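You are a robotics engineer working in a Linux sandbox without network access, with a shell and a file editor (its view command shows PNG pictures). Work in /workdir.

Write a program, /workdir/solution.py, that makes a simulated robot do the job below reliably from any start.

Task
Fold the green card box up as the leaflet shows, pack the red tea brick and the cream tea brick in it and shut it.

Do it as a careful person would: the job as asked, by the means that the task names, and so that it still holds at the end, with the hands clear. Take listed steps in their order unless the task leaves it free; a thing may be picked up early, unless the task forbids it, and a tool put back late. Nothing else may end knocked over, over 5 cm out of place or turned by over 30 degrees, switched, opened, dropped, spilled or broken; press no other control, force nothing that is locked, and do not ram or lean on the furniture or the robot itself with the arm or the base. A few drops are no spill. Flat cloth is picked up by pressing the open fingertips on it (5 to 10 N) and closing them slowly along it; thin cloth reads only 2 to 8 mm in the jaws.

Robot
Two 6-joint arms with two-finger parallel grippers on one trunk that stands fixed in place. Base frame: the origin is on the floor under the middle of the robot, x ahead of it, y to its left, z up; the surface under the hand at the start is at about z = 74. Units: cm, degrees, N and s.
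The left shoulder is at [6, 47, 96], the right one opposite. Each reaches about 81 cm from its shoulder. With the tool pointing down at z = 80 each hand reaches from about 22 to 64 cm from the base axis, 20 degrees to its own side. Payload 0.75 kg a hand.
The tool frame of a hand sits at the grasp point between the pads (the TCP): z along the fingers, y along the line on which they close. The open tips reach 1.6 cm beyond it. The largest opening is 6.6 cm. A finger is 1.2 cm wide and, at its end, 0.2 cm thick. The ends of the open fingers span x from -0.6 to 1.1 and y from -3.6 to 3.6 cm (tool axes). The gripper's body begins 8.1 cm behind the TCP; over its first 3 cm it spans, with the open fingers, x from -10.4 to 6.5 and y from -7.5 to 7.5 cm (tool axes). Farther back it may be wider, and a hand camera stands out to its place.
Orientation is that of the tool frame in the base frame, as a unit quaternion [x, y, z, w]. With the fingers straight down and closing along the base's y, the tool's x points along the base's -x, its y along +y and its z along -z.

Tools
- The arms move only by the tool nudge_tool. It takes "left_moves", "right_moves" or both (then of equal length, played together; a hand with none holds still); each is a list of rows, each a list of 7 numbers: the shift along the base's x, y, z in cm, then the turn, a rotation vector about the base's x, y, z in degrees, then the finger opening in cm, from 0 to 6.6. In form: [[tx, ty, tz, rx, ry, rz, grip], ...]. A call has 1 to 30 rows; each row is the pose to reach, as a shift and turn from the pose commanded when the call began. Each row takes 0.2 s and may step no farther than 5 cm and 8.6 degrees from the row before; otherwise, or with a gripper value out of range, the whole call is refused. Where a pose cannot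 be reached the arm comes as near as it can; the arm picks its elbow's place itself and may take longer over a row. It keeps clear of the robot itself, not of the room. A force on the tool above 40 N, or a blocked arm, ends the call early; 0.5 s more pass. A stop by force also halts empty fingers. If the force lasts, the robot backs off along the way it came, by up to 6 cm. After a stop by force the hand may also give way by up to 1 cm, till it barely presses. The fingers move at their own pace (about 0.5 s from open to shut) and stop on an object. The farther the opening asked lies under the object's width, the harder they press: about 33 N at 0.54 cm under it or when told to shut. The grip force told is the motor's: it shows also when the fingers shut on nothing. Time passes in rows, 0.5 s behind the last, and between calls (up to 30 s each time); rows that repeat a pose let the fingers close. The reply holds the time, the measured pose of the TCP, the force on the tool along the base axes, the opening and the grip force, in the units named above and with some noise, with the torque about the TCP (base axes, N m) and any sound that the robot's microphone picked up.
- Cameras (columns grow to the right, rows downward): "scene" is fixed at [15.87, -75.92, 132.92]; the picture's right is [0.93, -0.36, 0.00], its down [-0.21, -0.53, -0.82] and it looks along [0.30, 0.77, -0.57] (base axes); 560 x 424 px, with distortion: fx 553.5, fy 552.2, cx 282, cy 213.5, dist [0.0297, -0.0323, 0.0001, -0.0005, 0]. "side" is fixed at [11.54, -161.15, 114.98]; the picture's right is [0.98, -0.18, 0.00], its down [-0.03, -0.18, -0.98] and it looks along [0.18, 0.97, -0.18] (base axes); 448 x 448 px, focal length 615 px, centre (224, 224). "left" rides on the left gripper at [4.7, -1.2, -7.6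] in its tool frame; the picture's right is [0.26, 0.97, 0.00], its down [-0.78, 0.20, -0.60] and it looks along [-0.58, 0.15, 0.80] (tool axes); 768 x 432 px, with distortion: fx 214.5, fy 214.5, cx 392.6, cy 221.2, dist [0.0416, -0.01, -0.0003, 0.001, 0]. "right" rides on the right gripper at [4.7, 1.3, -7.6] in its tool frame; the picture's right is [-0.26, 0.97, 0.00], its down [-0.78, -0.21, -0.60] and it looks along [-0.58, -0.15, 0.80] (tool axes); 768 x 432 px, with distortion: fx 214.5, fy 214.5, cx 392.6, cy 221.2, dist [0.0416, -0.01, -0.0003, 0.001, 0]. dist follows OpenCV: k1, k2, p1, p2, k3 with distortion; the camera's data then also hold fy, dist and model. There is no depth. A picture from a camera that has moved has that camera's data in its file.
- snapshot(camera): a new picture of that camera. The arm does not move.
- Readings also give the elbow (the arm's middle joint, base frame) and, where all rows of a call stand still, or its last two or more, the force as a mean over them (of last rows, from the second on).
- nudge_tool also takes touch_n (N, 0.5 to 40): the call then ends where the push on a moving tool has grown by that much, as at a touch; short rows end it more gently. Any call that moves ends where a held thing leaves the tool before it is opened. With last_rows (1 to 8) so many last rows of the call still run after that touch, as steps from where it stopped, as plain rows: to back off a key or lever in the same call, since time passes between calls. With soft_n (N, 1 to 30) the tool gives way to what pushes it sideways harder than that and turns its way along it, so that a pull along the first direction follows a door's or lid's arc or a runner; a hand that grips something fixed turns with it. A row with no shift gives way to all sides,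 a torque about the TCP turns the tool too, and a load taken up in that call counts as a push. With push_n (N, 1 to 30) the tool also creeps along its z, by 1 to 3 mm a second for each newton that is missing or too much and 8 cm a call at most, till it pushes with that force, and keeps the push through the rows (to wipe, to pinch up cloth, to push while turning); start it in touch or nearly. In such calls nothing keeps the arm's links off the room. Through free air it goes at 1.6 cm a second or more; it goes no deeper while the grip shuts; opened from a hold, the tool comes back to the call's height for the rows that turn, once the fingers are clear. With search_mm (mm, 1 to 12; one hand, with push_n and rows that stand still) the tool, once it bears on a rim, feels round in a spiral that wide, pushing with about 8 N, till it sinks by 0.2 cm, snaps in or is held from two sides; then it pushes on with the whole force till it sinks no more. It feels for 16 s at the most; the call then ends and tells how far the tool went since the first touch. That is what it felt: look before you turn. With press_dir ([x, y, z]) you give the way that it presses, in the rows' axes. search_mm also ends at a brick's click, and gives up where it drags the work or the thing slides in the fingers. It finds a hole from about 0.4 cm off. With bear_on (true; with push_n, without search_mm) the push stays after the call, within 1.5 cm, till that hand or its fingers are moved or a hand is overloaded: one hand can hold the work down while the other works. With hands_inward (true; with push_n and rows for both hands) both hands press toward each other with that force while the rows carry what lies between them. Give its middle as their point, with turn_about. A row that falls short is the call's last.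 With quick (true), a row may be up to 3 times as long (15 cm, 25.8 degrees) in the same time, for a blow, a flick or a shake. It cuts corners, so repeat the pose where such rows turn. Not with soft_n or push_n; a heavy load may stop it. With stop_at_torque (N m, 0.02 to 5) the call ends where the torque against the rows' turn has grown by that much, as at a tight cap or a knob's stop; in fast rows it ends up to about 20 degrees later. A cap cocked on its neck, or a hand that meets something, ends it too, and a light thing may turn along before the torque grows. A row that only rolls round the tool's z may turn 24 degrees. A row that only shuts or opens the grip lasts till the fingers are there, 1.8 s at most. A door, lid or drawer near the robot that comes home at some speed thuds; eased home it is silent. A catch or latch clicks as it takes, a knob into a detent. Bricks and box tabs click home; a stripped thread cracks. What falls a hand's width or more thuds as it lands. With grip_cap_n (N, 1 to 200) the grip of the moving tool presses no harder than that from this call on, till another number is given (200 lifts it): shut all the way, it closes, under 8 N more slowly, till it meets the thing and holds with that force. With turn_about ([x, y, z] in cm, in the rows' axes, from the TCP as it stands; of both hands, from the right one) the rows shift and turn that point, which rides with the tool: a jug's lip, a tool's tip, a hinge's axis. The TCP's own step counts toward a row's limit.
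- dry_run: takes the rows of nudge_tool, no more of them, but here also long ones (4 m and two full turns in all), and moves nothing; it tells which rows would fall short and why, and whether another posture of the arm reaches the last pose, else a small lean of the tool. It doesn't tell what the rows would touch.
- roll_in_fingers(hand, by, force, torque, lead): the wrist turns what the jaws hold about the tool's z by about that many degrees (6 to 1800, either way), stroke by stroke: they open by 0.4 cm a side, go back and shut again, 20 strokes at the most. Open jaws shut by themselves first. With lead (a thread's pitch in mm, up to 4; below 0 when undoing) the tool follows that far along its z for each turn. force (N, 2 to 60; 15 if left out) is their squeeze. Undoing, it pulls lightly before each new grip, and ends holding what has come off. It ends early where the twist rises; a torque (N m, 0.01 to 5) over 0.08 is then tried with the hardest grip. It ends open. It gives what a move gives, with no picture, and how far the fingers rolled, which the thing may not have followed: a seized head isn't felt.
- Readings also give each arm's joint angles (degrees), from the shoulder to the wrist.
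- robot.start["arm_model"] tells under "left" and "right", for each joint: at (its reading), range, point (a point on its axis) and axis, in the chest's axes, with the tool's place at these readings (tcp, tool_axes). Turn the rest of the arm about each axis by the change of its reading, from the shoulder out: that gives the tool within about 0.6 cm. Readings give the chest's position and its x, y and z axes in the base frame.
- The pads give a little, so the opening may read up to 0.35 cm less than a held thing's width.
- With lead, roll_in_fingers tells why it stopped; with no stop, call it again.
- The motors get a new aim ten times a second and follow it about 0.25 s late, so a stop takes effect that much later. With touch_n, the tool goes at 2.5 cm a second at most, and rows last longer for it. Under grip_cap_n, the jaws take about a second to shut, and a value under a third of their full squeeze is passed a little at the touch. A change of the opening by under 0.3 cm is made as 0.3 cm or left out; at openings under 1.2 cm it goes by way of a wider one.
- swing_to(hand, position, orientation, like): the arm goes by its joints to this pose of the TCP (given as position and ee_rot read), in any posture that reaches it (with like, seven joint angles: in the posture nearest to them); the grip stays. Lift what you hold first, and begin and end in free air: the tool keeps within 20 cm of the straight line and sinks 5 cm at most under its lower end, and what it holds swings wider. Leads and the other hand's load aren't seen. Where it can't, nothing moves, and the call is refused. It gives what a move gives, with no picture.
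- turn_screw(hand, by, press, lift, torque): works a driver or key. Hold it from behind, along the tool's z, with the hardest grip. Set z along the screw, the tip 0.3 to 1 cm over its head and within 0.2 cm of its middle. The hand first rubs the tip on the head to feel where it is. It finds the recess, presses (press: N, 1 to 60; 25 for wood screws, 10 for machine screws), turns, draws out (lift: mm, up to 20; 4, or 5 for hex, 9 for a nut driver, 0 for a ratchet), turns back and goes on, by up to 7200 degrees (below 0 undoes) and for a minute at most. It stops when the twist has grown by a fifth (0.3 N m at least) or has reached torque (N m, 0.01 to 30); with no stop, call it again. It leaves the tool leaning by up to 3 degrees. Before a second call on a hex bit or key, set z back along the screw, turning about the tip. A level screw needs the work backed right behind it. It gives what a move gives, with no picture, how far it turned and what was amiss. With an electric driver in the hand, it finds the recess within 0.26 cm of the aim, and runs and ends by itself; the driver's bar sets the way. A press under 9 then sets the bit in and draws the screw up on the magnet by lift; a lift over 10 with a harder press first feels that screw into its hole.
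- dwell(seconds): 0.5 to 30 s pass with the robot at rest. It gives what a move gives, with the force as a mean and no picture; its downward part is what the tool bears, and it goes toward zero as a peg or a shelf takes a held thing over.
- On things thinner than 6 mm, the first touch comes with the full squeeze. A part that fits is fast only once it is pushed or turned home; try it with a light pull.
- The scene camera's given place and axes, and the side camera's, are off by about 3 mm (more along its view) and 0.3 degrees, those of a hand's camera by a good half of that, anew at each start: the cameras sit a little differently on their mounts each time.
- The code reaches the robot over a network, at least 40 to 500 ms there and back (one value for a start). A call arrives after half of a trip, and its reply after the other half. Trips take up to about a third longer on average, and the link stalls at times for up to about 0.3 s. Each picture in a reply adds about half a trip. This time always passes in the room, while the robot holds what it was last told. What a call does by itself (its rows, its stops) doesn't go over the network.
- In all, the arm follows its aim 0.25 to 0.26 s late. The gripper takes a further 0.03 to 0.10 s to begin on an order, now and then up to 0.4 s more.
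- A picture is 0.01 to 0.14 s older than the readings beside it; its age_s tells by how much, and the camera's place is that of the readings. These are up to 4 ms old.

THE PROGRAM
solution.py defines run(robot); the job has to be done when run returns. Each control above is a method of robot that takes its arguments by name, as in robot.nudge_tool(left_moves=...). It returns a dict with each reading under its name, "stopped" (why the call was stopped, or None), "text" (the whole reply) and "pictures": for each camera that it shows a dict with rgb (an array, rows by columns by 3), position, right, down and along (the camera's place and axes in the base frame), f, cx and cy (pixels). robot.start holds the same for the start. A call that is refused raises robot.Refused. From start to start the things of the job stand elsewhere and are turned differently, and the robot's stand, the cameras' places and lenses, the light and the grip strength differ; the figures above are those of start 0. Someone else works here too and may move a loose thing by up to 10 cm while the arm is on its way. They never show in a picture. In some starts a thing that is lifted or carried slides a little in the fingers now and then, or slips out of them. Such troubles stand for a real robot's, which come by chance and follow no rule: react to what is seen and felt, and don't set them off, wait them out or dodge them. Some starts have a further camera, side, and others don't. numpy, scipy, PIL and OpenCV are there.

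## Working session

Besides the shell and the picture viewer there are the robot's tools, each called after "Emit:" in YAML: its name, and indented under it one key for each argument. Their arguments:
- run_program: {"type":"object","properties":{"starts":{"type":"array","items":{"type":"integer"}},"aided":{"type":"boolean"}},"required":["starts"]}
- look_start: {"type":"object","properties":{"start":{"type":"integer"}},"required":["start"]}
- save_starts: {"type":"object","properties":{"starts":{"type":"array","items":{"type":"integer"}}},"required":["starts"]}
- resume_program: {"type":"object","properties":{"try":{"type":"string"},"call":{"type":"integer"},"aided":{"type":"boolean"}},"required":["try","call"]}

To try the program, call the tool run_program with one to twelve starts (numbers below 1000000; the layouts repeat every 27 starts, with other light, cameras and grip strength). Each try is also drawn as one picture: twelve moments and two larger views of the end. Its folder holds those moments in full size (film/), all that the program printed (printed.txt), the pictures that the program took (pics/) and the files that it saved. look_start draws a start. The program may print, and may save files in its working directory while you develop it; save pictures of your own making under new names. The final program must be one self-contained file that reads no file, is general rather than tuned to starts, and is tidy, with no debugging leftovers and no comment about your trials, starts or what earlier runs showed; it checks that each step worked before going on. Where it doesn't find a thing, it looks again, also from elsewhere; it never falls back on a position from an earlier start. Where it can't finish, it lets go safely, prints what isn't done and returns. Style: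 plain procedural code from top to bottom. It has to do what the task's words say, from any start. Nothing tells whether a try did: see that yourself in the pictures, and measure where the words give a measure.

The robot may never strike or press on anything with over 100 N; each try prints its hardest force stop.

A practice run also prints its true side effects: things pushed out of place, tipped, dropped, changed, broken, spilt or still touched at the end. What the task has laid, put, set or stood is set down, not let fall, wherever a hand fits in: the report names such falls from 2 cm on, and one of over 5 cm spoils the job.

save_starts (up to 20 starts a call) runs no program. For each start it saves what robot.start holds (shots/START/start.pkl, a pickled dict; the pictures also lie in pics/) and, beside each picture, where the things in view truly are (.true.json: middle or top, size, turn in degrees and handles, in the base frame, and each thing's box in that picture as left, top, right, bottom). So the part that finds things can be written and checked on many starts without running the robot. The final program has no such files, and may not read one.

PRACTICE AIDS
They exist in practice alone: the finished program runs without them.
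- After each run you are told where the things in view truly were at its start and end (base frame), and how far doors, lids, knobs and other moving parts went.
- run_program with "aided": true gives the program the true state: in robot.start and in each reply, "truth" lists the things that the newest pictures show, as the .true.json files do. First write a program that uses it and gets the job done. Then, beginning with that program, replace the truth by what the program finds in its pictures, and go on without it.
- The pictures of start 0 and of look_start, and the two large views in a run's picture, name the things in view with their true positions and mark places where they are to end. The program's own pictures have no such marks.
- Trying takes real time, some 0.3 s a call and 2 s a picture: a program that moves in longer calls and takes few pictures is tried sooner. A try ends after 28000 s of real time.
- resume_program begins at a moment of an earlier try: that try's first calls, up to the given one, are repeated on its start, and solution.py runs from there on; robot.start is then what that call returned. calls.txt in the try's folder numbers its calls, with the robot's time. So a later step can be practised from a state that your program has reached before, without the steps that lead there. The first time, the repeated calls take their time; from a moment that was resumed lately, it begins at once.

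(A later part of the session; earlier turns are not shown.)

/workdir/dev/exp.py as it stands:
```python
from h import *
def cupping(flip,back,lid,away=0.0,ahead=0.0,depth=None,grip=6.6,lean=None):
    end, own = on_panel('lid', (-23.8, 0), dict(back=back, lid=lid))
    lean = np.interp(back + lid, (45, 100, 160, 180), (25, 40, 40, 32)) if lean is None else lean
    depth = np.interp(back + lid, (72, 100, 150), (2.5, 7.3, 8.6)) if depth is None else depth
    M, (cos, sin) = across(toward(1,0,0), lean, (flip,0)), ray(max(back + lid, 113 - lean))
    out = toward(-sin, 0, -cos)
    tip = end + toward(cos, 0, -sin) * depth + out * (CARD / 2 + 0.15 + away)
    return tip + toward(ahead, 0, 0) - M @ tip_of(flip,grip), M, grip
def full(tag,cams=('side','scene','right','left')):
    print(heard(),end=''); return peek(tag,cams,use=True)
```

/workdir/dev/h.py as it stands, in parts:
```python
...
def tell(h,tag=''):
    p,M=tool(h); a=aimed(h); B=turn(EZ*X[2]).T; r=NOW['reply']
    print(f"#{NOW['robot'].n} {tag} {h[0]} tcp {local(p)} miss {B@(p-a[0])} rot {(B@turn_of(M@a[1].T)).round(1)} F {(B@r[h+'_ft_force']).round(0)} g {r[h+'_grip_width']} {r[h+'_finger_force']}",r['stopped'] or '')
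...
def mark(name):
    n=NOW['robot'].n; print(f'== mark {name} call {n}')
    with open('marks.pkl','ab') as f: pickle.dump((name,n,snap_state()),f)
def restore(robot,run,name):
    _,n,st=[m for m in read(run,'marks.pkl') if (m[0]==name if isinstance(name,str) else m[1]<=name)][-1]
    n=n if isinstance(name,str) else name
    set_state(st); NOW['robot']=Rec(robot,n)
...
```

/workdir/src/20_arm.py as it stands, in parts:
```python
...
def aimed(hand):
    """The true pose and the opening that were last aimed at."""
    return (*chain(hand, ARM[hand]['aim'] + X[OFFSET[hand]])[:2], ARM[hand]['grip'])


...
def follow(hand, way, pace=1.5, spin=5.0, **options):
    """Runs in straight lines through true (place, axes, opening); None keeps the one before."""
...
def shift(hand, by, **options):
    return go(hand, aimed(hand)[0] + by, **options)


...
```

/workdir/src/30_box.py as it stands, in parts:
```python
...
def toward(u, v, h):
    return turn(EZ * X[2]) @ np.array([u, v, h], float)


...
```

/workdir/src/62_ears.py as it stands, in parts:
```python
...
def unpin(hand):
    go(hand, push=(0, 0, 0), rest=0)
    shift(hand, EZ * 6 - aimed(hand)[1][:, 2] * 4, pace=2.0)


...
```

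Emit:
resume_program:
  try: "runs/068_start20"
  call: 545
  aided: true

```text
start 20: the program ran to its end; ended at 1104 s after 47 calls; force stops 0; side effects: brick box back is still touched; brick box lid is still touched; brick box flap is still touched; picture: runs/069_start20/film.png
truly, at the start (base frame, cm): green card box middle [40.9, 8.6, 74.1], turned 14.0 degrees; tea brick middle [40.4, -22.4, 74.8], turned -54.0 degrees; green card box inside top [40.9, 8.8, 74.3], turned 14.0 degrees; tea brick middle [54.5, -25.3, 74.8], turned -113.0 degrees; green card box inner wall middle [44.2, -4.7, 74.1], turned to 0.0 degrees (shut 90.0, open 0.0); green card box left side middle [31.5, 6.4, 74.1], turned to 0.0 degrees (shut 90.0, open 0.0); green card box left front ear middle [33.7, -2.5, 74.1], turned to -0.0 degrees (shut 90.0, open 0.0); green card box wall top middle [43.6, -2.4, 74.1], turned to -0.0 degrees (shut 90.0, open 0.0); green card box left back ear middle [29.4, 15.0, 74.1], turned to 0.0 degrees (shut 90.0, open 0.0); green card box front wall middle [43.1, -0.1, 74.1], turned to -0.0 degrees (shut 90.0, open 0.0); green card box back wall middle [38.8, 17.4, 74.1], turned to -0.0 degrees (shut 90.0, open 0.0); green card box left lid wing middle [28.3, 23.8, 74.1], turned to 0.0 degrees (shut 90.0, open 0.0); green card box right front ear middle [52.5, 2.1, 74.1], turned to -0.0 degrees (shut 90.0, open 0.0); green card box lid middle [36.8, 25.6, 74.1], turned to 0.0 degrees (shut 90.0, open 0.0); green card box right side middle [50.4, 10.9, 74.1], turned to 0.0 degrees (shut 90.0, open 0.0); green card box right back ear middle [48.3, 19.6, 74.1], turned to 0.0 degrees (shut 90.0, open 0.0)
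truly, at the end (base frame, cm): green card box middle [46.7, 0.5, 74.1], turned 32.0 degrees; tea brick middle [45.8, 4.5, 75.1], turned 30.0 degrees; green card box inside top [46.6, 0.6, 74.3], turned 32.0 degrees; tea brick middle [48.6, -0.4, 75.1], turned -149.0 degrees; green card box lid flap middle [48.6, -2.6, 82.9], turned to 130.1 degrees (shut 90.0, open 0.0); green card box back wall middle [42.9, 6.5, 76.2], turned to 84.5 degrees (shut 90.0, open 0.0); green card box wall top middle [50.2, -5.2, 78.3], turned to 84.3 degrees (shut 90.0, open 0.0); green card box lid middle [45.8, 1.9, 81.4], turned to 66.3 degrees (shut 90.0, open 0.0); green card box inner wall middle [50.0, -4.8, 76.3], turned to 94.7 degrees (shut 90.0, open 0.0); green card box right back ear middle [47.8, 8.9, 76.2], turned to 89.0 degrees (shut 90.0, open 0.0); green card box front wall middle [50.4, -5.4, 76.2], turned to 89.3 degrees (shut 90.0, open 0.0); green card box right lid wing middle [52.3, 4.8, 80.2], turned to 97.1 degrees (shut 90.0, open 0.0); green card box left side middle [40.2, -3.6, 76.2], turned to 88.8 degrees (shut 90.0, open 0.0); green card box right side middle [53.2, 4.5, 76.2], turned to 88.8 degrees (shut 90.0, open 0.0); box leaflet middle [79.2, 4.1, 87.3], turned -96.0 degrees
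truly, parts that move: green card box inner wall turns from 90 (shut) to 0 (open) degrees: 0 at the start, 0 to 97 on the way, 94.7 at the end; green card box left side turns from 90 (shut) to 0 (open) degrees: 0 at the start, 0 to 88.8 on the way, 88.8 at the end; green card box left front ear turns from 90 (shut) to 0 (open) degrees: -0 at the start, -0 to 90 on the way, 89.5 at the end; green card box wall top turns from 90 (shut) to 0 (open) degrees: -0 at the start, -0 to 84.4 on the way, 84.3 at the end; green card box left back ear turns from 90 (shut) to 0 (open) degrees: 0 at the start, 0 to 90 on the way, 90 at the end; green card box front wall turns from 90 (shut) to 0 (open) degrees: -0 at the start, -0 to 90.6 on the way, 89.3 at the end; green card box back wall turns from 90 (shut) to 0 (open) degrees: -0 at the start, -0.1 to 90.7 on the way, 84.5 at the end; green card box left lid wing turns from 90 (shut) to 0 (open) degrees: 0 at the start, 0 to 94.4 on the way, 94.3 at the end
-1 [np.float64(2.5), np.float64(2.7), np.float64(-0.8), np.float64(-1.3)]
0.6838081819199937
== mark fence call 549
[]#554 90 TRUE (46.53,0.91,-57.2) front=89 top=84 inner=95 back=91 lid=8 fe+=90 be+=90 w+=97 s-=89 fe-=90 be-=90 w-=94 
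[]#559 68 TRUE (46.56,0.91,-57.1) front=89 top=84 inner=95 back=91 lid=70 flap=63 s+=89 fe+=90 be+=90 w+=97 s-=89 fe-=90 be-=90 w-=94 
#559  l tcp [-6.42  0.4   5.02] miss [-0.12  0.07 -0.27] rot [-0.2  0.3 -0.1] F [-2. -0.  4.] g 6.59 1.2 
[]#564 cupped TRUE (46.52,0.90,-57.5) front=89 top=84 back=87 lid=79 flap=63 s+=89 w+=97 s-=89 
#564  l tcp [-6.45  0.37  4.99] miss [-0.24  0.02 -0.75] rot [-0.4  1.   0. ] F [-0.  1.  1.] g 5.23 1.0 
[-7.38 -0.01  2.  ] [-3.32  0.04  5.29]
== mark cupped call 564
[]#572 beside TRUE (46.52,0.90,-57.5) front=89 top=84 inner=95 back=88 lid=75 flap=63 s+=89 w+=97 s-=89 
== mark beside call 572
#574  r tcp [ 7.91 -0.64  9.12] miss [-0.53 -0.09  0.07] rot [ 0.3 -0.5  0.8] F [1. 3. 0.] g 0.0 26.2 
[]#577 7.6 TRUE (46.56,0.86,-57.3) front=89 top=84 inner=95 back=90 lid=70 flap=63 s+=89 s-=89 
#579  r tcp [ 6.84 -0.93  8.45] miss [-0.81 -0.38 -0.21] rot [-0.6 -0.1  0.7] F [ 1. -6.  0.] g 0.0 26.0 
[]#582 6.8 TRUE (46.48,0.84,-58.1) front=89 top=84 inner=95 back=85 lid=76 flap=73 s+=89 s-=89 
#584  r tcp [ 6.31 -0.74  8.16] miss [-0.64 -0.2  -0.1 ] rot [-0.  -0.1  0.7] F [4. 3. 2.] g 0.0 25.6 
[]#587 6.1 TRUE (46.56,0.74,-57.9) front=89 top=84 inner=95 back=84 lid=75 flap=105 s+=89 w+=97 s-=89 
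#589  r tcp [ 4.71 -1.    7.95] miss [-1.74 -0.45 -0.11] rot [-0.2  0.   1.8] F [ 4. -8.  2.] g 0.0 25.6 
[]#592 5.6 TRUE (46.70,0.46,-57.9) front=89 top=84 inner=95 back=85 lid=66 flap=130 s+=89 be+=89 w+=97 s-=89 
== mark pushed call 592
```

```bash
cd /workdir; cat > solution.py <<'E'
import sys; sys.path.insert(0,'/workdir/dev')
from exp import *
def run(robot):
    restore(robot,69,587); hand='left'; R='right'; flip=-1; M=aimed(R)[1]; cams=('side','right','scene')
    full('start',cams)
    for (u,h),lid in (((6.1,6.0),73),((6.1,5.3),78)):
        go(R,at(u,0,h)-M@TIP,push=toward(-5,0,-2),pace=0.5); tell(R)
        go(hand,*cupping(flip,90,lid,grip=5.0),push=toward(5,0,-5)); full(f'{h}',cams)
    go(hand,push=toward(5,0,-8))
    go(R,at(8,0,6)-M@TIP,push=(0,0,0),pace=0.5); full('off',cams); mark('in')
    follow(R,[(at(10,0,5)-M@TIP,M,0),(at(9.5,0,1)-M@TIP,M,0)]); go(R,at(8.1,0,0.4)-M@TIP,push=(0,0,-10))
    for lid,f in ((85,8),(90,12),(92,20)):
        go(hand,*cupping(flip,90,lid,grip=5.2),push=toward(4,0,-f)); tell(hand); full(f'{lid}',cams)
    mark('shut')
    r=NOW['robot'].dwell(seconds=10)
    go(hand,push=(0,0,0)); shift(hand,toward(-0.5,0,1.5),pace=0.3); full('rel',cams)
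    shift(hand,toward(-2,0,8)); full('free',cams); unpin(R); NOW['robot'].dwell(seconds=10); full('end',cams)
E
```

```text
(no output)
```

Emit:
resume_program:
  try: "runs/069_start20"
  call: 587
  aided: true

```text
start 20: the program ran to its end; ended at 1159 s after 48 calls; force stops 0; side effects: none; picture: runs/070_start20/film.png
truly, at the start (base frame, cm): green card box middle [40.9, 8.6, 74.1], turned 14.0 degrees; tea brick middle [40.4, -22.4, 74.8], turned -54.0 degrees; green card box inside top [40.9, 8.8, 74.3], turned 14.0 degrees; tea brick middle [54.5, -25.3, 74.8], turned -113.0 degrees; green card box inner wall middle [44.2, -4.7, 74.1], turned to 0.0 degrees (shut 90.0, open 0.0); green card box left side middle [31.5, 6.4, 74.1], turned to 0.0 degrees (shut 90.0, open 0.0); green card box left front ear middle [33.7, -2.5, 74.1], turned to -0.0 degrees (shut 90.0, open 0.0); green card box wall top middle [43.6, -2.4, 74.1], turned to -0.0 degrees (shut 90.0, open 0.0); green card box left back ear middle [29.4, 15.0, 74.1], turned to 0.0 degrees (shut 90.0, open 0.0); green card box front wall middle [43.1, -0.1, 74.1], turned to -0.0 degrees (shut 90.0, open 0.0); green card box back wall middle [38.8, 17.4, 74.1], turned to -0.0 degrees (shut 90.0, open 0.0); green card box left lid wing middle [28.3, 23.8, 74.1], turned to 0.0 degrees (shut 90.0, open 0.0); green card box right front ear middle [52.5, 2.1, 74.1], turned to -0.0 degrees (shut 90.0, open 0.0); green card box lid middle [36.8, 25.6, 74.1], turned to 0.0 degrees (shut 90.0, open 0.0); green card box right side middle [50.4, 10.9, 74.1], turned to 0.0 degrees (shut 90.0, open 0.0); green card box right back ear middle [48.3, 19.6, 74.1], turned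 to 0.0 degrees (shut 90.0, open 0.0)
truly, at the end (base frame, cm): green card box middle [46.4, 0.6, 74.1], turned 32.0 degrees; tea brick middle [45.5, 4.7, 75.1], turned 30.0 degrees; tea brick middle [48.2, -0.2, 75.1], turned -149.0 degrees; green card box wall top middle [49.9, -5.0, 78.3], turned to 84.3 degrees (shut 90.0, open 0.0); green card box front wall middle [50.1, -5.2, 76.2], turned to 89.3 degrees (shut 90.0, open 0.0); green card box inner wall middle [49.7, -4.6, 76.3], turned to 94.6 degrees (shut 90.0, open 0.0); green card box lid flap middle [49.4, -4.3, 76.1], turned to 84.4 degrees (shut 90.0, open 0.0); green card box back wall middle [42.7, 6.6, 76.2], turned to 87.1 degrees (shut 90.0, open 0.0); green card box lid middle [46.0, 1.2, 78.0], turned to 95.1 degrees (shut 90.0, open 0.0); green card box right lid wing middle [52.1, 4.8, 76.5], turned to 96.3 degrees (shut 90.0, open 0.0); green card box left side middle [39.9, -3.4, 76.2], turned to 89.6 degrees (shut 90.0, open 0.0); green card box right side middle [52.9, 4.7, 76.2], turned to 89.6 degrees (shut 90.0, open 0.0); box leaflet middle [79.2, 4.1, 87.3], turned -96.0 degrees
truly, parts that move: green card box inner wall turns from 90 (shut) to 0 (open) degrees: 0 at the start, 0 to 94.7 on the way, 94.6 at the end; green card box left side turns from 90 (shut) to 0 (open) degrees: 0 at the start, 0 to 89.6 on the way, 89.6 at the end; green card box left front ear turns from 90 (shut) to 0 (open) degrees: -0 at the start, -0 to -0 on the way, -0 at the end; green card box wall top turns from 90 (shut) to 0 (open) degrees: -0 at the start, -0 to 84.3 on the way, 84.3 at the end; green card box left back ear turns from 90 (shut) to 0 (open) degrees: 0 at the start, 0 to 90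 on the way, 89 at the end; green card box front wall turns from 90 (shut) to 0 (open) degrees: -0 at the start, -0 to 89.3 on the way, 89.3 at the end; green card box back wall turns from 90 (shut) to 0 (open) degrees: -0 at the start, -0 to 90.6 on the way, 87.1 at the end; green card box left lid wing turns from 90 (shut) to 0 (open) degrees: 0 at the start, 0 to 94.3 on the way, 94.3 at the end
[]#590 start TRUE (46.56,0.74,-57.9) front=89 top=84 inner=95 back=84 lid=75 flap=106 s+=89 be+=89 w+=97 s-=89 
#591  r tcp [ 6.04 -1.13  6.93] miss [-0.92 -0.58 -0.53] rot [-1.  -0.1  1. ] F [ 3. -5.  2.] g 0.0 25.5 
[]#595 6.0 TRUE (46.62,0.56,-58.1) front=89 top=84 inner=95 back=85 lid=76 flap=117 s+=89 w+=97 s-=89 
#596  r tcp [ 5.83 -0.98  6.62] miss [-1.12 -0.43 -0.14] rot [-0.3 -0.2  1.3] F [3. 1. 2.] g 0.0 26.0 
[]#600 5.3 TRUE (46.72,0.48,-58.2) front=89 top=84 inner=95 back=87 lid=76 flap=121 s+=89 w+=97 s-=89 
[]#605 off TRUE (46.64,0.50,-58.4) front=89 top=84 inner=95 back=86 lid=85 flap=90 s+=89 w+=97 s-=89 
== mark in call 605
#608  l tcp [-6.15  0.21  4.32] miss [-0.28 -0.14 -0.57] rot [-0.5  0.7  0.1] F [-5. -2.  6.] g 5.3 1.0 
[]#611 85 TRUE (46.38,0.66,-58.1) front=89 top=84 inner=95 back=89 lid=92 flap=88 s+=89 w+=96 s-=89 
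#612  l tcp [-5.91  0.38  4.21] miss [-0.07  0.03 -0.41] rot [-0.4  0.3  0.1] F [-3.  0. 10.] g 5.34 2.5 
[]#615 90 TRUE (46.38,0.64,-58.1) front=89 top=84 inner=95 back=89 lid=94 flap=85 s+=90 w+=96 s-=90 
#616  l tcp [-5.95  0.42  4.18] miss [-0.12  0.07 -0.3 ] rot [-0.3  0.3 -0.3] F [ 1.  3. 16.] g 5.38 3.5 
[]#619 92 TRUE (46.38,0.64,-58.1) front=89 top=84 inner=95 back=89 lid=94 flap=85 s+=90 w+=96 s-=90 
== mark shut call 619
[]#625 rel TRUE (46.38,0.64,-58.1) front=89 top=84 inner=95 back=87 lid=95 flap=84 s+=90 w+=96 s-=90 
[]#629 free TRUE (46.38,0.64,-58.1) front=89 top=84 inner=95 back=87 lid=95 flap=84 s+=90 w+=96 s-=90 
[]#635 end TRUE (46.38,0.64,-58.1) front=89 top=84 inner=95 back=87 lid=95 flap=84 s+=90 w+=96 s-=90
```

```bash
cd /workdir; wc -l src/*.py dev/*.py; cat src/10_base.py src/20_arm.py src/30_box.py
```

```text
    64 src/10_base.py
   211 src/20_arm.py
   104 src/30_box.py
   184 src/40_see.py
    50 src/45_room.py
    62 src/50_moves.py
   154 src/60_fold.py
    80 src/62_ears.py
    26 src/65_carry.py
   139 src/70_front.py
    44 src/75_bricks.py
   104 src/80_lid.py
    39 dev/calib1.py
    16 dev/calib2.py
    36 dev/calib3.py
    22 dev/cam.py
    22 dev/contacts.py
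    11 dev/exp.py
    30 dev/fric.py
    24 dev/fric2.py
    57 dev/geom.py
    76 dev/h.py
     7 dev/jtrace.py
    91 dev/lib.py
    17 dev/maps.py
   116 dev/old_60_fold.py
    28 dev/rec.py
    23 dev/show.py
    31 dev/stiff.py
     5 dev/sub.py
    12 dev/t1.py
     6 dev/t10.py
    12 dev/t11.py
    13 dev/t12.py
    15 dev/t2.py
    13 dev/t3.py
    11 dev/t4.py
    10 dev/t5.py
     9 dev/t6.py
    10 dev/t7.py
    21 dev/t8.py
     7 dev/t9.py
     9 dev/trace.py
   111 dev/vis.py
  2132 total
"""Folds the green card box as the leaflet shows, packs the two tea bricks and shuts it.

Lengths are in cm, angles in degrees, forces in N.  Places on the box are given as (u, v, h):
u toward its front wall, v along that wall, h above the table.
"""
import re

import cv2
import numpy as np
from scipy.spatial.transform import Rotation

TABLE = 74.0
HANDS = ('left', 'right')
EX, EY, EZ = np.eye(3)
RAD = np.pi / 180

# What is known: box pose and crease angles, each arm's joint offsets, each camera's mounting error.
BOX = slice(0, 17)
OFFSET = {'left': slice(17, 23), 'right': slice(23, 29)}
MOUNT = {name: slice(29 + 6 * k, 35 + 6 * k) for k, name in enumerate(('left', 'right', 'scene', 'side'))}
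X = np.zeros(53)
COV = np.zeros((53, 53))
NOW = {}
ARM = {hand: {} for hand in HANDS}


class GiveUp(Exception):
    """A step that could not be done."""


# ---------------------------------------------------------------- geometry

def unit(v):
    return np.asarray(v, float) / np.linalg.norm(v)


def turn(vector):
    return cv2.Rodrigues(np.asarray(vector, float) * RAD)[0]


def turn_of(M):
    return Rotation.from_matrix(M).as_rotvec() / RAD


def wrap(angle):
    return (angle + 180) % 360 - 180


def heading(angle):
    return np.array([np.cos(angle * RAD), np.sin(angle * RAD), 0.0])


def axes(along, jaws):
    """Tool axes with the fingers along one direction, closing as near as can be along the other."""
    z = unit(along)
    y = unit(jaws - z * (jaws @ z))
    return np.column_stack([np.cross(y, z), y, z])


def leaning(azimuth, tilt, roll=0):
    """Fingers tilted from straight down toward an azimuth; at roll 0 the camera is on the low side."""
    return turn(EZ * azimuth) @ turn(-EY * tilt) @ np.diag([-1.0, 1, -1]) @ turn(EZ * roll)


# ---------------------------------------------------------------- the arms

UPPER_ARM, FOREARM, HAND, ELBOW_SET = 30.59, 30.0, 20.0, 11.31
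STIFFNESS = np.array([90, 310, 280, 75, 105, 23]) * RAD   # N m a degree
FRICTION = np.array([0.17, 0.75, 0.48, 0.08, 0.08, 0.25])  # degrees that a joint trails its command
JOINT_LOW = np.array([-170, -95, 20, -150, 12, -168])
JOINT_HIGH = np.array([170, 64, 160, 150, 120, 168])
WRIST_TO_TOOL = np.array([[0, 0, 1.0], [0, 1, 0], [-1, 0, 0]])


def joints(hand, p, M):
    """Joint angles for a tool pose; beyond reach they are those of the stretched arm."""
    w = p - HAND * M[:, 2] - ARM[hand]['shoulder']
    out, far = np.hypot(w[0], w[1]), min(np.linalg.norm(w), UPPER_ARM + FOREARM - 1e-3)
    waist = np.arctan2(w[1], w[0]) / RAD
    rise = np.arctan2(w[2], out) + np.arccos((UPPER_ARM ** 2 + far ** 2 - FOREARM ** 2) / (2 * UPPER_ARM * far))
    pitch = np.arctan2(w[2] - UPPER_ARM * np.sin(rise), out - UPPER_ARM * np.cos(rise)) / RAD
    shoulder = 90 - rise / RAD - ELBOW_SET
    N = (turn(EZ * waist) @ turn(-EY * pitch)).T @ M @ WRIST_TO_TOOL.T
    wrist = np.array([np.arctan2(N[1, 0], -N[2, 0]), np.arccos(np.clip(N[0, 0], -1, 1)), np.arctan2(N[0, 1], N[0, 2])])
    return np.r_[waist, shoulder, 90 - pitch - shoulder, wrist / RAD]


def chain(hand, q):
    """Tool pose, and each joint's axis and a point on it."""
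    shoulder = ARM[hand]['shoulder']
    A = turn(EZ * q[0])
    elbow = shoulder + UPPER_ARM * (A @ turn(EY * (q[1] + ELBOW_SET)))[:, 2]
    B = A @ turn(EY * (q[1] + q[2] - 90)) @ turn(EX * q[3])
    wrist = elbow + FOREARM * B[:, 0]
    M = B @ turn(EY * q[4]) @ turn(EX * q[5]) @ WRIST_TO_TOOL
    return (wrist + HAND * M[:, 2], M, np.array([EZ, A[:, 1], A[:, 1], B[:, 0], B[:, 1], M[:, 2]]),
            np.array([shoulder, shoulder, elbow, wrist, wrist, wrist]))


def margin(hand, way):
    """Degrees left to the nearest joint limit along a way through (place, axes, ...)."""
    q = np.unwrap([joints(hand, p, M) for p, M, *_ in way], period=360, axis=0)
    return min((q - JOINT_LOW).min(), (JOINT_HIGH - q).min())


def give(hand, q, force):
    """How far the joints yield when the pushing spot of the tool pushes with a force."""
    p, M, axis, point = chain(hand, q)
    return np.cross(axis, p + M @ ARM[hand]['spot'] - point) @ force / 100 / STIFFNESS


def sag(hand, q):
    _, M, _, point = chain(hand, q)
    out = (point[[2, 3]] - point[0]) @ heading(q[0])
    hand_out = out[1] + 10 * M[:, 2] @ heading(q[0])
    return np.array([0, 0.018 * out[0] + 0.015 * hand_out, 0.018 * (hand_out - out[0]), 0, 0, 0])


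def read_joints(hand):
    reply = NOW['reply']
    return joints(hand, np.array(reply[hand + '_position']), Rotation.from_quat(reply[hand + '_ee_rot']).as_matrix())


def tool(hand):
    """Where the tool truly is."""
    return chain(hand, read_joints(hand) + X[OFFSET[hand]])[:2]


def opening(hand):
    return NOW['reply'][hand + '_grip_width']


def forget_command(hand):
    """Takes up the pose where the arm stands as the one aimed at."""
    q = read_joints(hand)
    ARM[hand].update(aim=q, slack=np.zeros(6), trim=np.zeros(6), push=np.zeros(3),
                     command=chain(hand, q - sag(hand, q))[:2], unsure=np.diag([0.5] * 3 + [0.8] * 3) ** 2)


def recall_command(hand):
    """After a move through free air: corrects the copy kept of the commanded pose by where the arm came to."""
    arm = ARM[hand]
    (p, M), read = arm['command'], read_joints(hand)
    q = joints(hand, p, M)
    _, _, axis, point = chain(hand, q)
    change = np.linalg.inv(np.vstack([np.cross(axis, p - point).T * RAD, M.T @ axis.T]))
    noise = np.diag(0.25 + FRICTION * (1.3 - np.abs(arm['slack']))) ** 2
    gain = arm['unsure'] @ change.T @ np.linalg.inv(change @ arm['unsure'] @ change.T + noise)
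    step = gain @ wrap(read - q - sag(hand, read) + FRICTION * arm['slack'])
    arm['command'] = p + step[:3], M @ turn(step[3:])
    arm['unsure'] = arm['unsure'] - gain @ change @ arm['unsure'] + np.diag([0.02] * 3 + [0.04] * 3) ** 2


def command_for(hand, q, push):
    """The pose to command so that the arm, with its sag and friction, comes to q and pushes as asked."""
    arm = ARM[hand]
    load = give(hand, q, push)
    step = q - arm['aim'] + load - give(hand, q, arm['push'])
    arm['slack'] = np.clip(arm['slack'] + step / 0.06, -1, 1)
    arm['aim'], arm['push'] = q, push
    slack = np.where(arm['slack'] * load < -0.1, 0, arm['slack'])
    return chain(hand, q + load + arm['trim'] + FRICTION * slack - sag(hand, q))[:2]


def send(hand, poses, carrying=False, **options):
    """Plays a list of (place, axes, opening). False if it was ended early."""
    arm = ARM[hand]
    while poses:
        p0, M0 = arm['command']
        rows = [[float(value) for value in (*(p - p0), *turn_of(M @ M0.T), np.clip(grip, 0, 6.6))]
                for p, M, grip in poses[:30]]
        reply = NOW['reply'] = NOW['robot'].nudge_tool(**{hand + '_moves': rows}, **options)
        NOW['clicks'] = NOW.get('clicks', 0) + ''.join(re.findall('heard:.*', reply['text'])).count('click')
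        p, M, arm['grip'] = poses[len(rows) - 1]
        arm['command'] = p, M
        lost = re.search(r'row (\d+).*left the tool', reply['stopped'] or '')
        if lost and not carrying:
            kept = {key: arm[key] for key in ('aim', 'slack', 'push')}
            forget_command(hand)
            arm.update(kept)
            poses = poses[min(int(lost[1]), len(poses) - 1):]
            poses = between((*arm['command'], poses[0][2]), poses[0], 4.8, 8.4) + poses[1:]
        elif reply['stopped'] or 'out of reach' in reply['text']:
            forget_command(hand)
            return False
        else:
            poses = poses[30:]
    return True


def between(a, b, pace, spin):
    """Evenly spaced (place, axes, opening) from just after a up to b."""
    rotation = turn_of(b[1] @ a[1].T)
    count = int(np.ceil(max(np.linalg.norm(b[0] - a[0]) / pace, np.linalg.norm(rotation) / spin, 1)))
    return [(a[0] + (b[0] - a[0]) * f, turn(rotation * f) @ a[1], a[2] + (b[2] - a[2]) * f)
            for f in np.arange(1, count + 1) / count]


def aimed(hand):
    """The true pose and the opening that were last aimed at."""
    return (*chain(hand, ARM[hand]['aim'] + X[OFFSET[hand]])[:2], ARM[hand]['grip'])


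def run_joints(hand, path, push=None, rest=1, **options):
    """Runs along a list of (true joint angles, opening) while the push goes over to the new one."""
    arm = ARM[hand]
    old, new = arm['push'], arm['push'] if push is None else np.asarray(push, float)
    poses = [(*arm['command'], arm['grip'])]
    for k, (q, grip) in enumerate(path):
        force = old + (new - old) * (k + 1) / len(path)
        poses += between(poses[-1], (*command_for(hand, q - X[OFFSET[hand]], force), grip), 4.8, 8.4)
    return send(hand, poses[1:] + poses[-1:] * rest, **options)


def follow(hand, way, pace=1.5, spin=5.0, **options):
    """Runs in straight lines through true (place, axes, opening); None keeps the one before."""
    poses = [aimed(hand)]
    for stop in way:
        stop = [old if new is None else new for old, new in zip(poses[-1], stop)]
        lowest = min((stop[0] + stop[1] @ tip_of(side, max(stop[2], 0)))[2] for side in (1, -1))
        stop[0] = stop[0] + EZ * max(TABLE - 0.5 - lowest, 0)
        poses += between(poses[-1], stop, pace, spin)
    return run_joints(hand, [(joints(hand, p, M), grip) for p, M, grip in poses[1:]], **options)


def go(hand, p=None, M=None, grip=None, **options):
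    return follow(hand, [(p, M, grip)], **options)


def shift(hand, by, **options):
    return go(hand, aimed(hand)[0] + by, **options)


def settle(hand, within=0.12, tries=3):
    """Corrects the command till the tool stands where it was aimed; each joint comes in again from the same side."""
    arm = ARM[hand]
    for _ in range(tries):
        goal, (p, M) = aimed(hand), tool(hand)
        error = wrap(arm['aim'] - read_joints(hand))
        if np.linalg.norm(goal[0] - p) < within and np.linalg.norm(turn_of(goal[1] @ M.T)) < 8 * within:
            return True
        if np.abs(error).max() > 3:
            forget_command(hand)
            go(hand, *goal)
            continue
        arm['trim'] = np.clip(arm['trim'] + error, -2.5, 2.5)
        q, back = joints(hand, *goal[:2]), np.where(arm['slack'] < 0, 0.3, -0.3)
        run_joints(hand, [(q + back * f, goal[2]) for f in (1, 1, 0.5, 0)])
    return np.linalg.norm(aimed(hand)[0] - tool(hand)[0]) < 3 * within


def swing(hand, p, M, grip=None):
    """Goes by the joints, which is for free air."""
    start, goal = ARM[hand]['aim'] + X[OFFSET[hand]], joints(hand, p, M)
    count = int(np.ceil((np.abs(goal - start) / [3, 3, 4, 7, 7, 8]).max() + 1e-6))
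    grip = ARM[hand]['grip'] if grip is None else grip
    ARM[hand]['trim'] = np.zeros(6)
    done = run_joints(hand, [(start + (goal - start) * f, grip) for f in np.arange(1, count + 1) / count], push=(0, 0, 0))
    if done:
        recall_command(hand)
    return done


def begin(robot):
    start = robot.start
    NOW.update(robot=robot, reply=start)
    for hand in HANDS:
        ARM[hand].update(shoulder=np.array(start['chest position']) + start['arm_model'][hand]['point'][1], grip=6.6,
                         spot=np.zeros(3))
        forget_command(hand)
    X[:] = 0
    COV[:] = np.diag(np.r_[np.ones(17), [0.7, 0.6, 0.7, 1.5, 1.0, 1.8] * 2,
                           ([0.17] * 3 + [0.18] * 3) * 2, ([0.4] * 3 + [0.3] * 3) * 2] ** 2)


# ---------------------------------------------------------------- the box

CARD = 0.27


def both_sides(half):
    return half + [(u, -v) for u, v in reversed(half)]


# name: panel it hangs on, a point of its crease, the crease's axis, its outline on the flat blank
PANELS = {
    'base': (None, None, None, both_sides([(-6.9, 7.68), (6.92, 7.68)])),
    'front': ('base', (6.92, 0), (0, -1), both_sides([(6.92, 7.7), (11.02, 7.7)])),
    'top': ('front', (11.02, 0), (0, -1), both_sides([(11.02, 7.7), (11.3, 7.7), (11.3, 7.35), (11.7, 7.35)])),
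    'inner': ('top', (11.7, 0), (0, -1),
              both_sides([(11.7, 7.35), (15.75, 7.1), (15.75, 5.9), (16.05, 5.8), (16.05, 2.6), (15.75, 2.5)])),
    'back': ('base', (-6.9, 0), (0, 1), both_sides([(-11.01, 7.65), (-6.9, 7.65)])),
    'lid': ('back', (-11.01, 0), (0, 1), both_sides([(-23.8, 7.25), (-11.01, 7.25)])),
    'flap': ('lid', (-23.8, 0), (0, 1), both_sides([(-27.0, 5.55), (-23.8, 6.7)]))}
SIGN = {'+': 1, '-': -1}
for tag, sign in SIGN.items():
    for name, parent, crease, axis, outline in (
            ('side', 'base', (0, 7.65), (sign, 0), [(-6.57, 7.65), (-6.57, 11.8), (6.57, 11.8), (6.57, 7.65)]),
            ('front ear', 'side' + tag, (6.57, 7.65), (0, -1),
             [(6.57, 8.0), (6.57, 11.6), (10.2, 11.6), (12.05, 10.55), (12.05, 8.0)]),
            ('back ear', 'side' + tag, (-6.57, 7.65), (0, 1),
             [(-11.32, 7.95), (-11.32, 10.55), (-9.3, 11.6), (-6.57, 11.6), (-6.57, 7.95)]),
            ('wing', 'lid', (-11.01, 7.2), (sign, 0),
             [(-23.0, 7.2), (-21.75, 10.55), (-15.1, 10.55), (-13.8, 9.9), (-12.7, 9.1), (-11.9, 8.27), (-11.45, 7.2)])):
        PANELS[name + tag] = (parent, (crease[0], sign * crease[1]), axis, [(u, sign * v) for u, v in outline][::sign])
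NAMES = list(PANELS)
ANGLE = {name: 2 + k for k, name in enumerate(NAMES) if k}
SLOTS = [[(6.27, sign * 2.4), (6.67, sign * 2.4), (6.67, sign * 6.0), (6.27, sign * 6.0)][::sign] for sign in (1, -1)]


def panel_frames(state):
    """For each panel the turn and shift that take (u, v, 0) of the flat blank to its place."""
    turns, shifts = [turn(EZ * state[2])], [np.array([state[0], state[1], TABLE + CARD / 2])]
    for name in NAMES[1:]:
        parent, crease, axis, _ = PANELS[name]
        k, crease = NAMES.index(parent), np.array([*crease, 0.0])
        fold = turn(np.array([*axis, 0.0]) * state[ANGLE[name]])
        shifts.append(shifts[k] + turns[k] @ (crease - fold @ crease))
        turns.append(turns[k] @ fold)
    return np.array(turns), np.array(shifts)


def state_with(angles):
    state = X.copy()
    for crease in angles:
        state[ANGLE[crease]] = angles[crease]
    return state


def on_panel(name, spot, angles=()):
    """A spot of the flat blank where it would be with some creases at other angles, and its panel's axes."""
    turns, shifts = panel_frames(state_with(angles))
    k = NAMES.index(name)
    return turns[k] @ [*spot, 0] + shifts[k], turns[k]


def at(u, v, h):
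    """A place given from the middle of the box's base."""
    return np.array([X[0], X[1], TABLE]) + toward(u, v, h)


def toward(u, v, h):
    return turn(EZ * X[2]) @ np.array([u, v, h], float)


def inside(outline, points):
    a = np.array(outline)
    b = np.roll(a, -1, 0)
    x, y = points[:, :1], points[:, 1:2]
    rise = np.where(b[:, 1] == a[:, 1], 1e-9, b[:, 1] - a[:, 1])
    crossed = ((a[:, 1] > y) != (b[:, 1] > y)) & (x < a[:, 0] + (y - a[:, 1]) * (b[:, 0] - a[:, 0]) / rise)
    return crossed.sum(1) % 2 == 1


def cut_edges(step=0.4):
    """Points along the cut edges: panel, (u, v) and the direction out of the card."""
    rows = []
    for k, name in enumerate(NAMES):
        joined = [PANELS[other][3] for other in NAMES if PANELS[other][0] == name or PANELS[name][0] == other]
        for outline in [PANELS[name][3]] + (SLOTS if k == 0 else []):
            for a, b in zip(np.array(outline), np.roll(outline, -1, 0)):
                length = np.linalg.norm(b - a)
                out = np.array([a[1] - b[1], b[0] - a[0]]) / length
                for f in (np.arange(int(length / step)) + 0.5) / max(int(length / step), 1):
                    point = a + (b - a) * f
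                    if not any(inside(other, (point + 0.08 * out)[None])[0] for other in joined):
                        rows.append([k, *point, *out])
    rows = np.array(rows)
    return rows[:, 0].astype(int), rows[:, 1:3], rows[:, 3:]


def hangs_on(name, other):
    return name is not None and (name == other or hangs_on(PANELS[name][0], other))


EDGE_PANEL, EDGE_POINT, EDGE_OUT = cut_edges()
MOVED_BY = np.array([[hangs_on(name, other) for other in NAMES[1:]] for name in NAMES])
```

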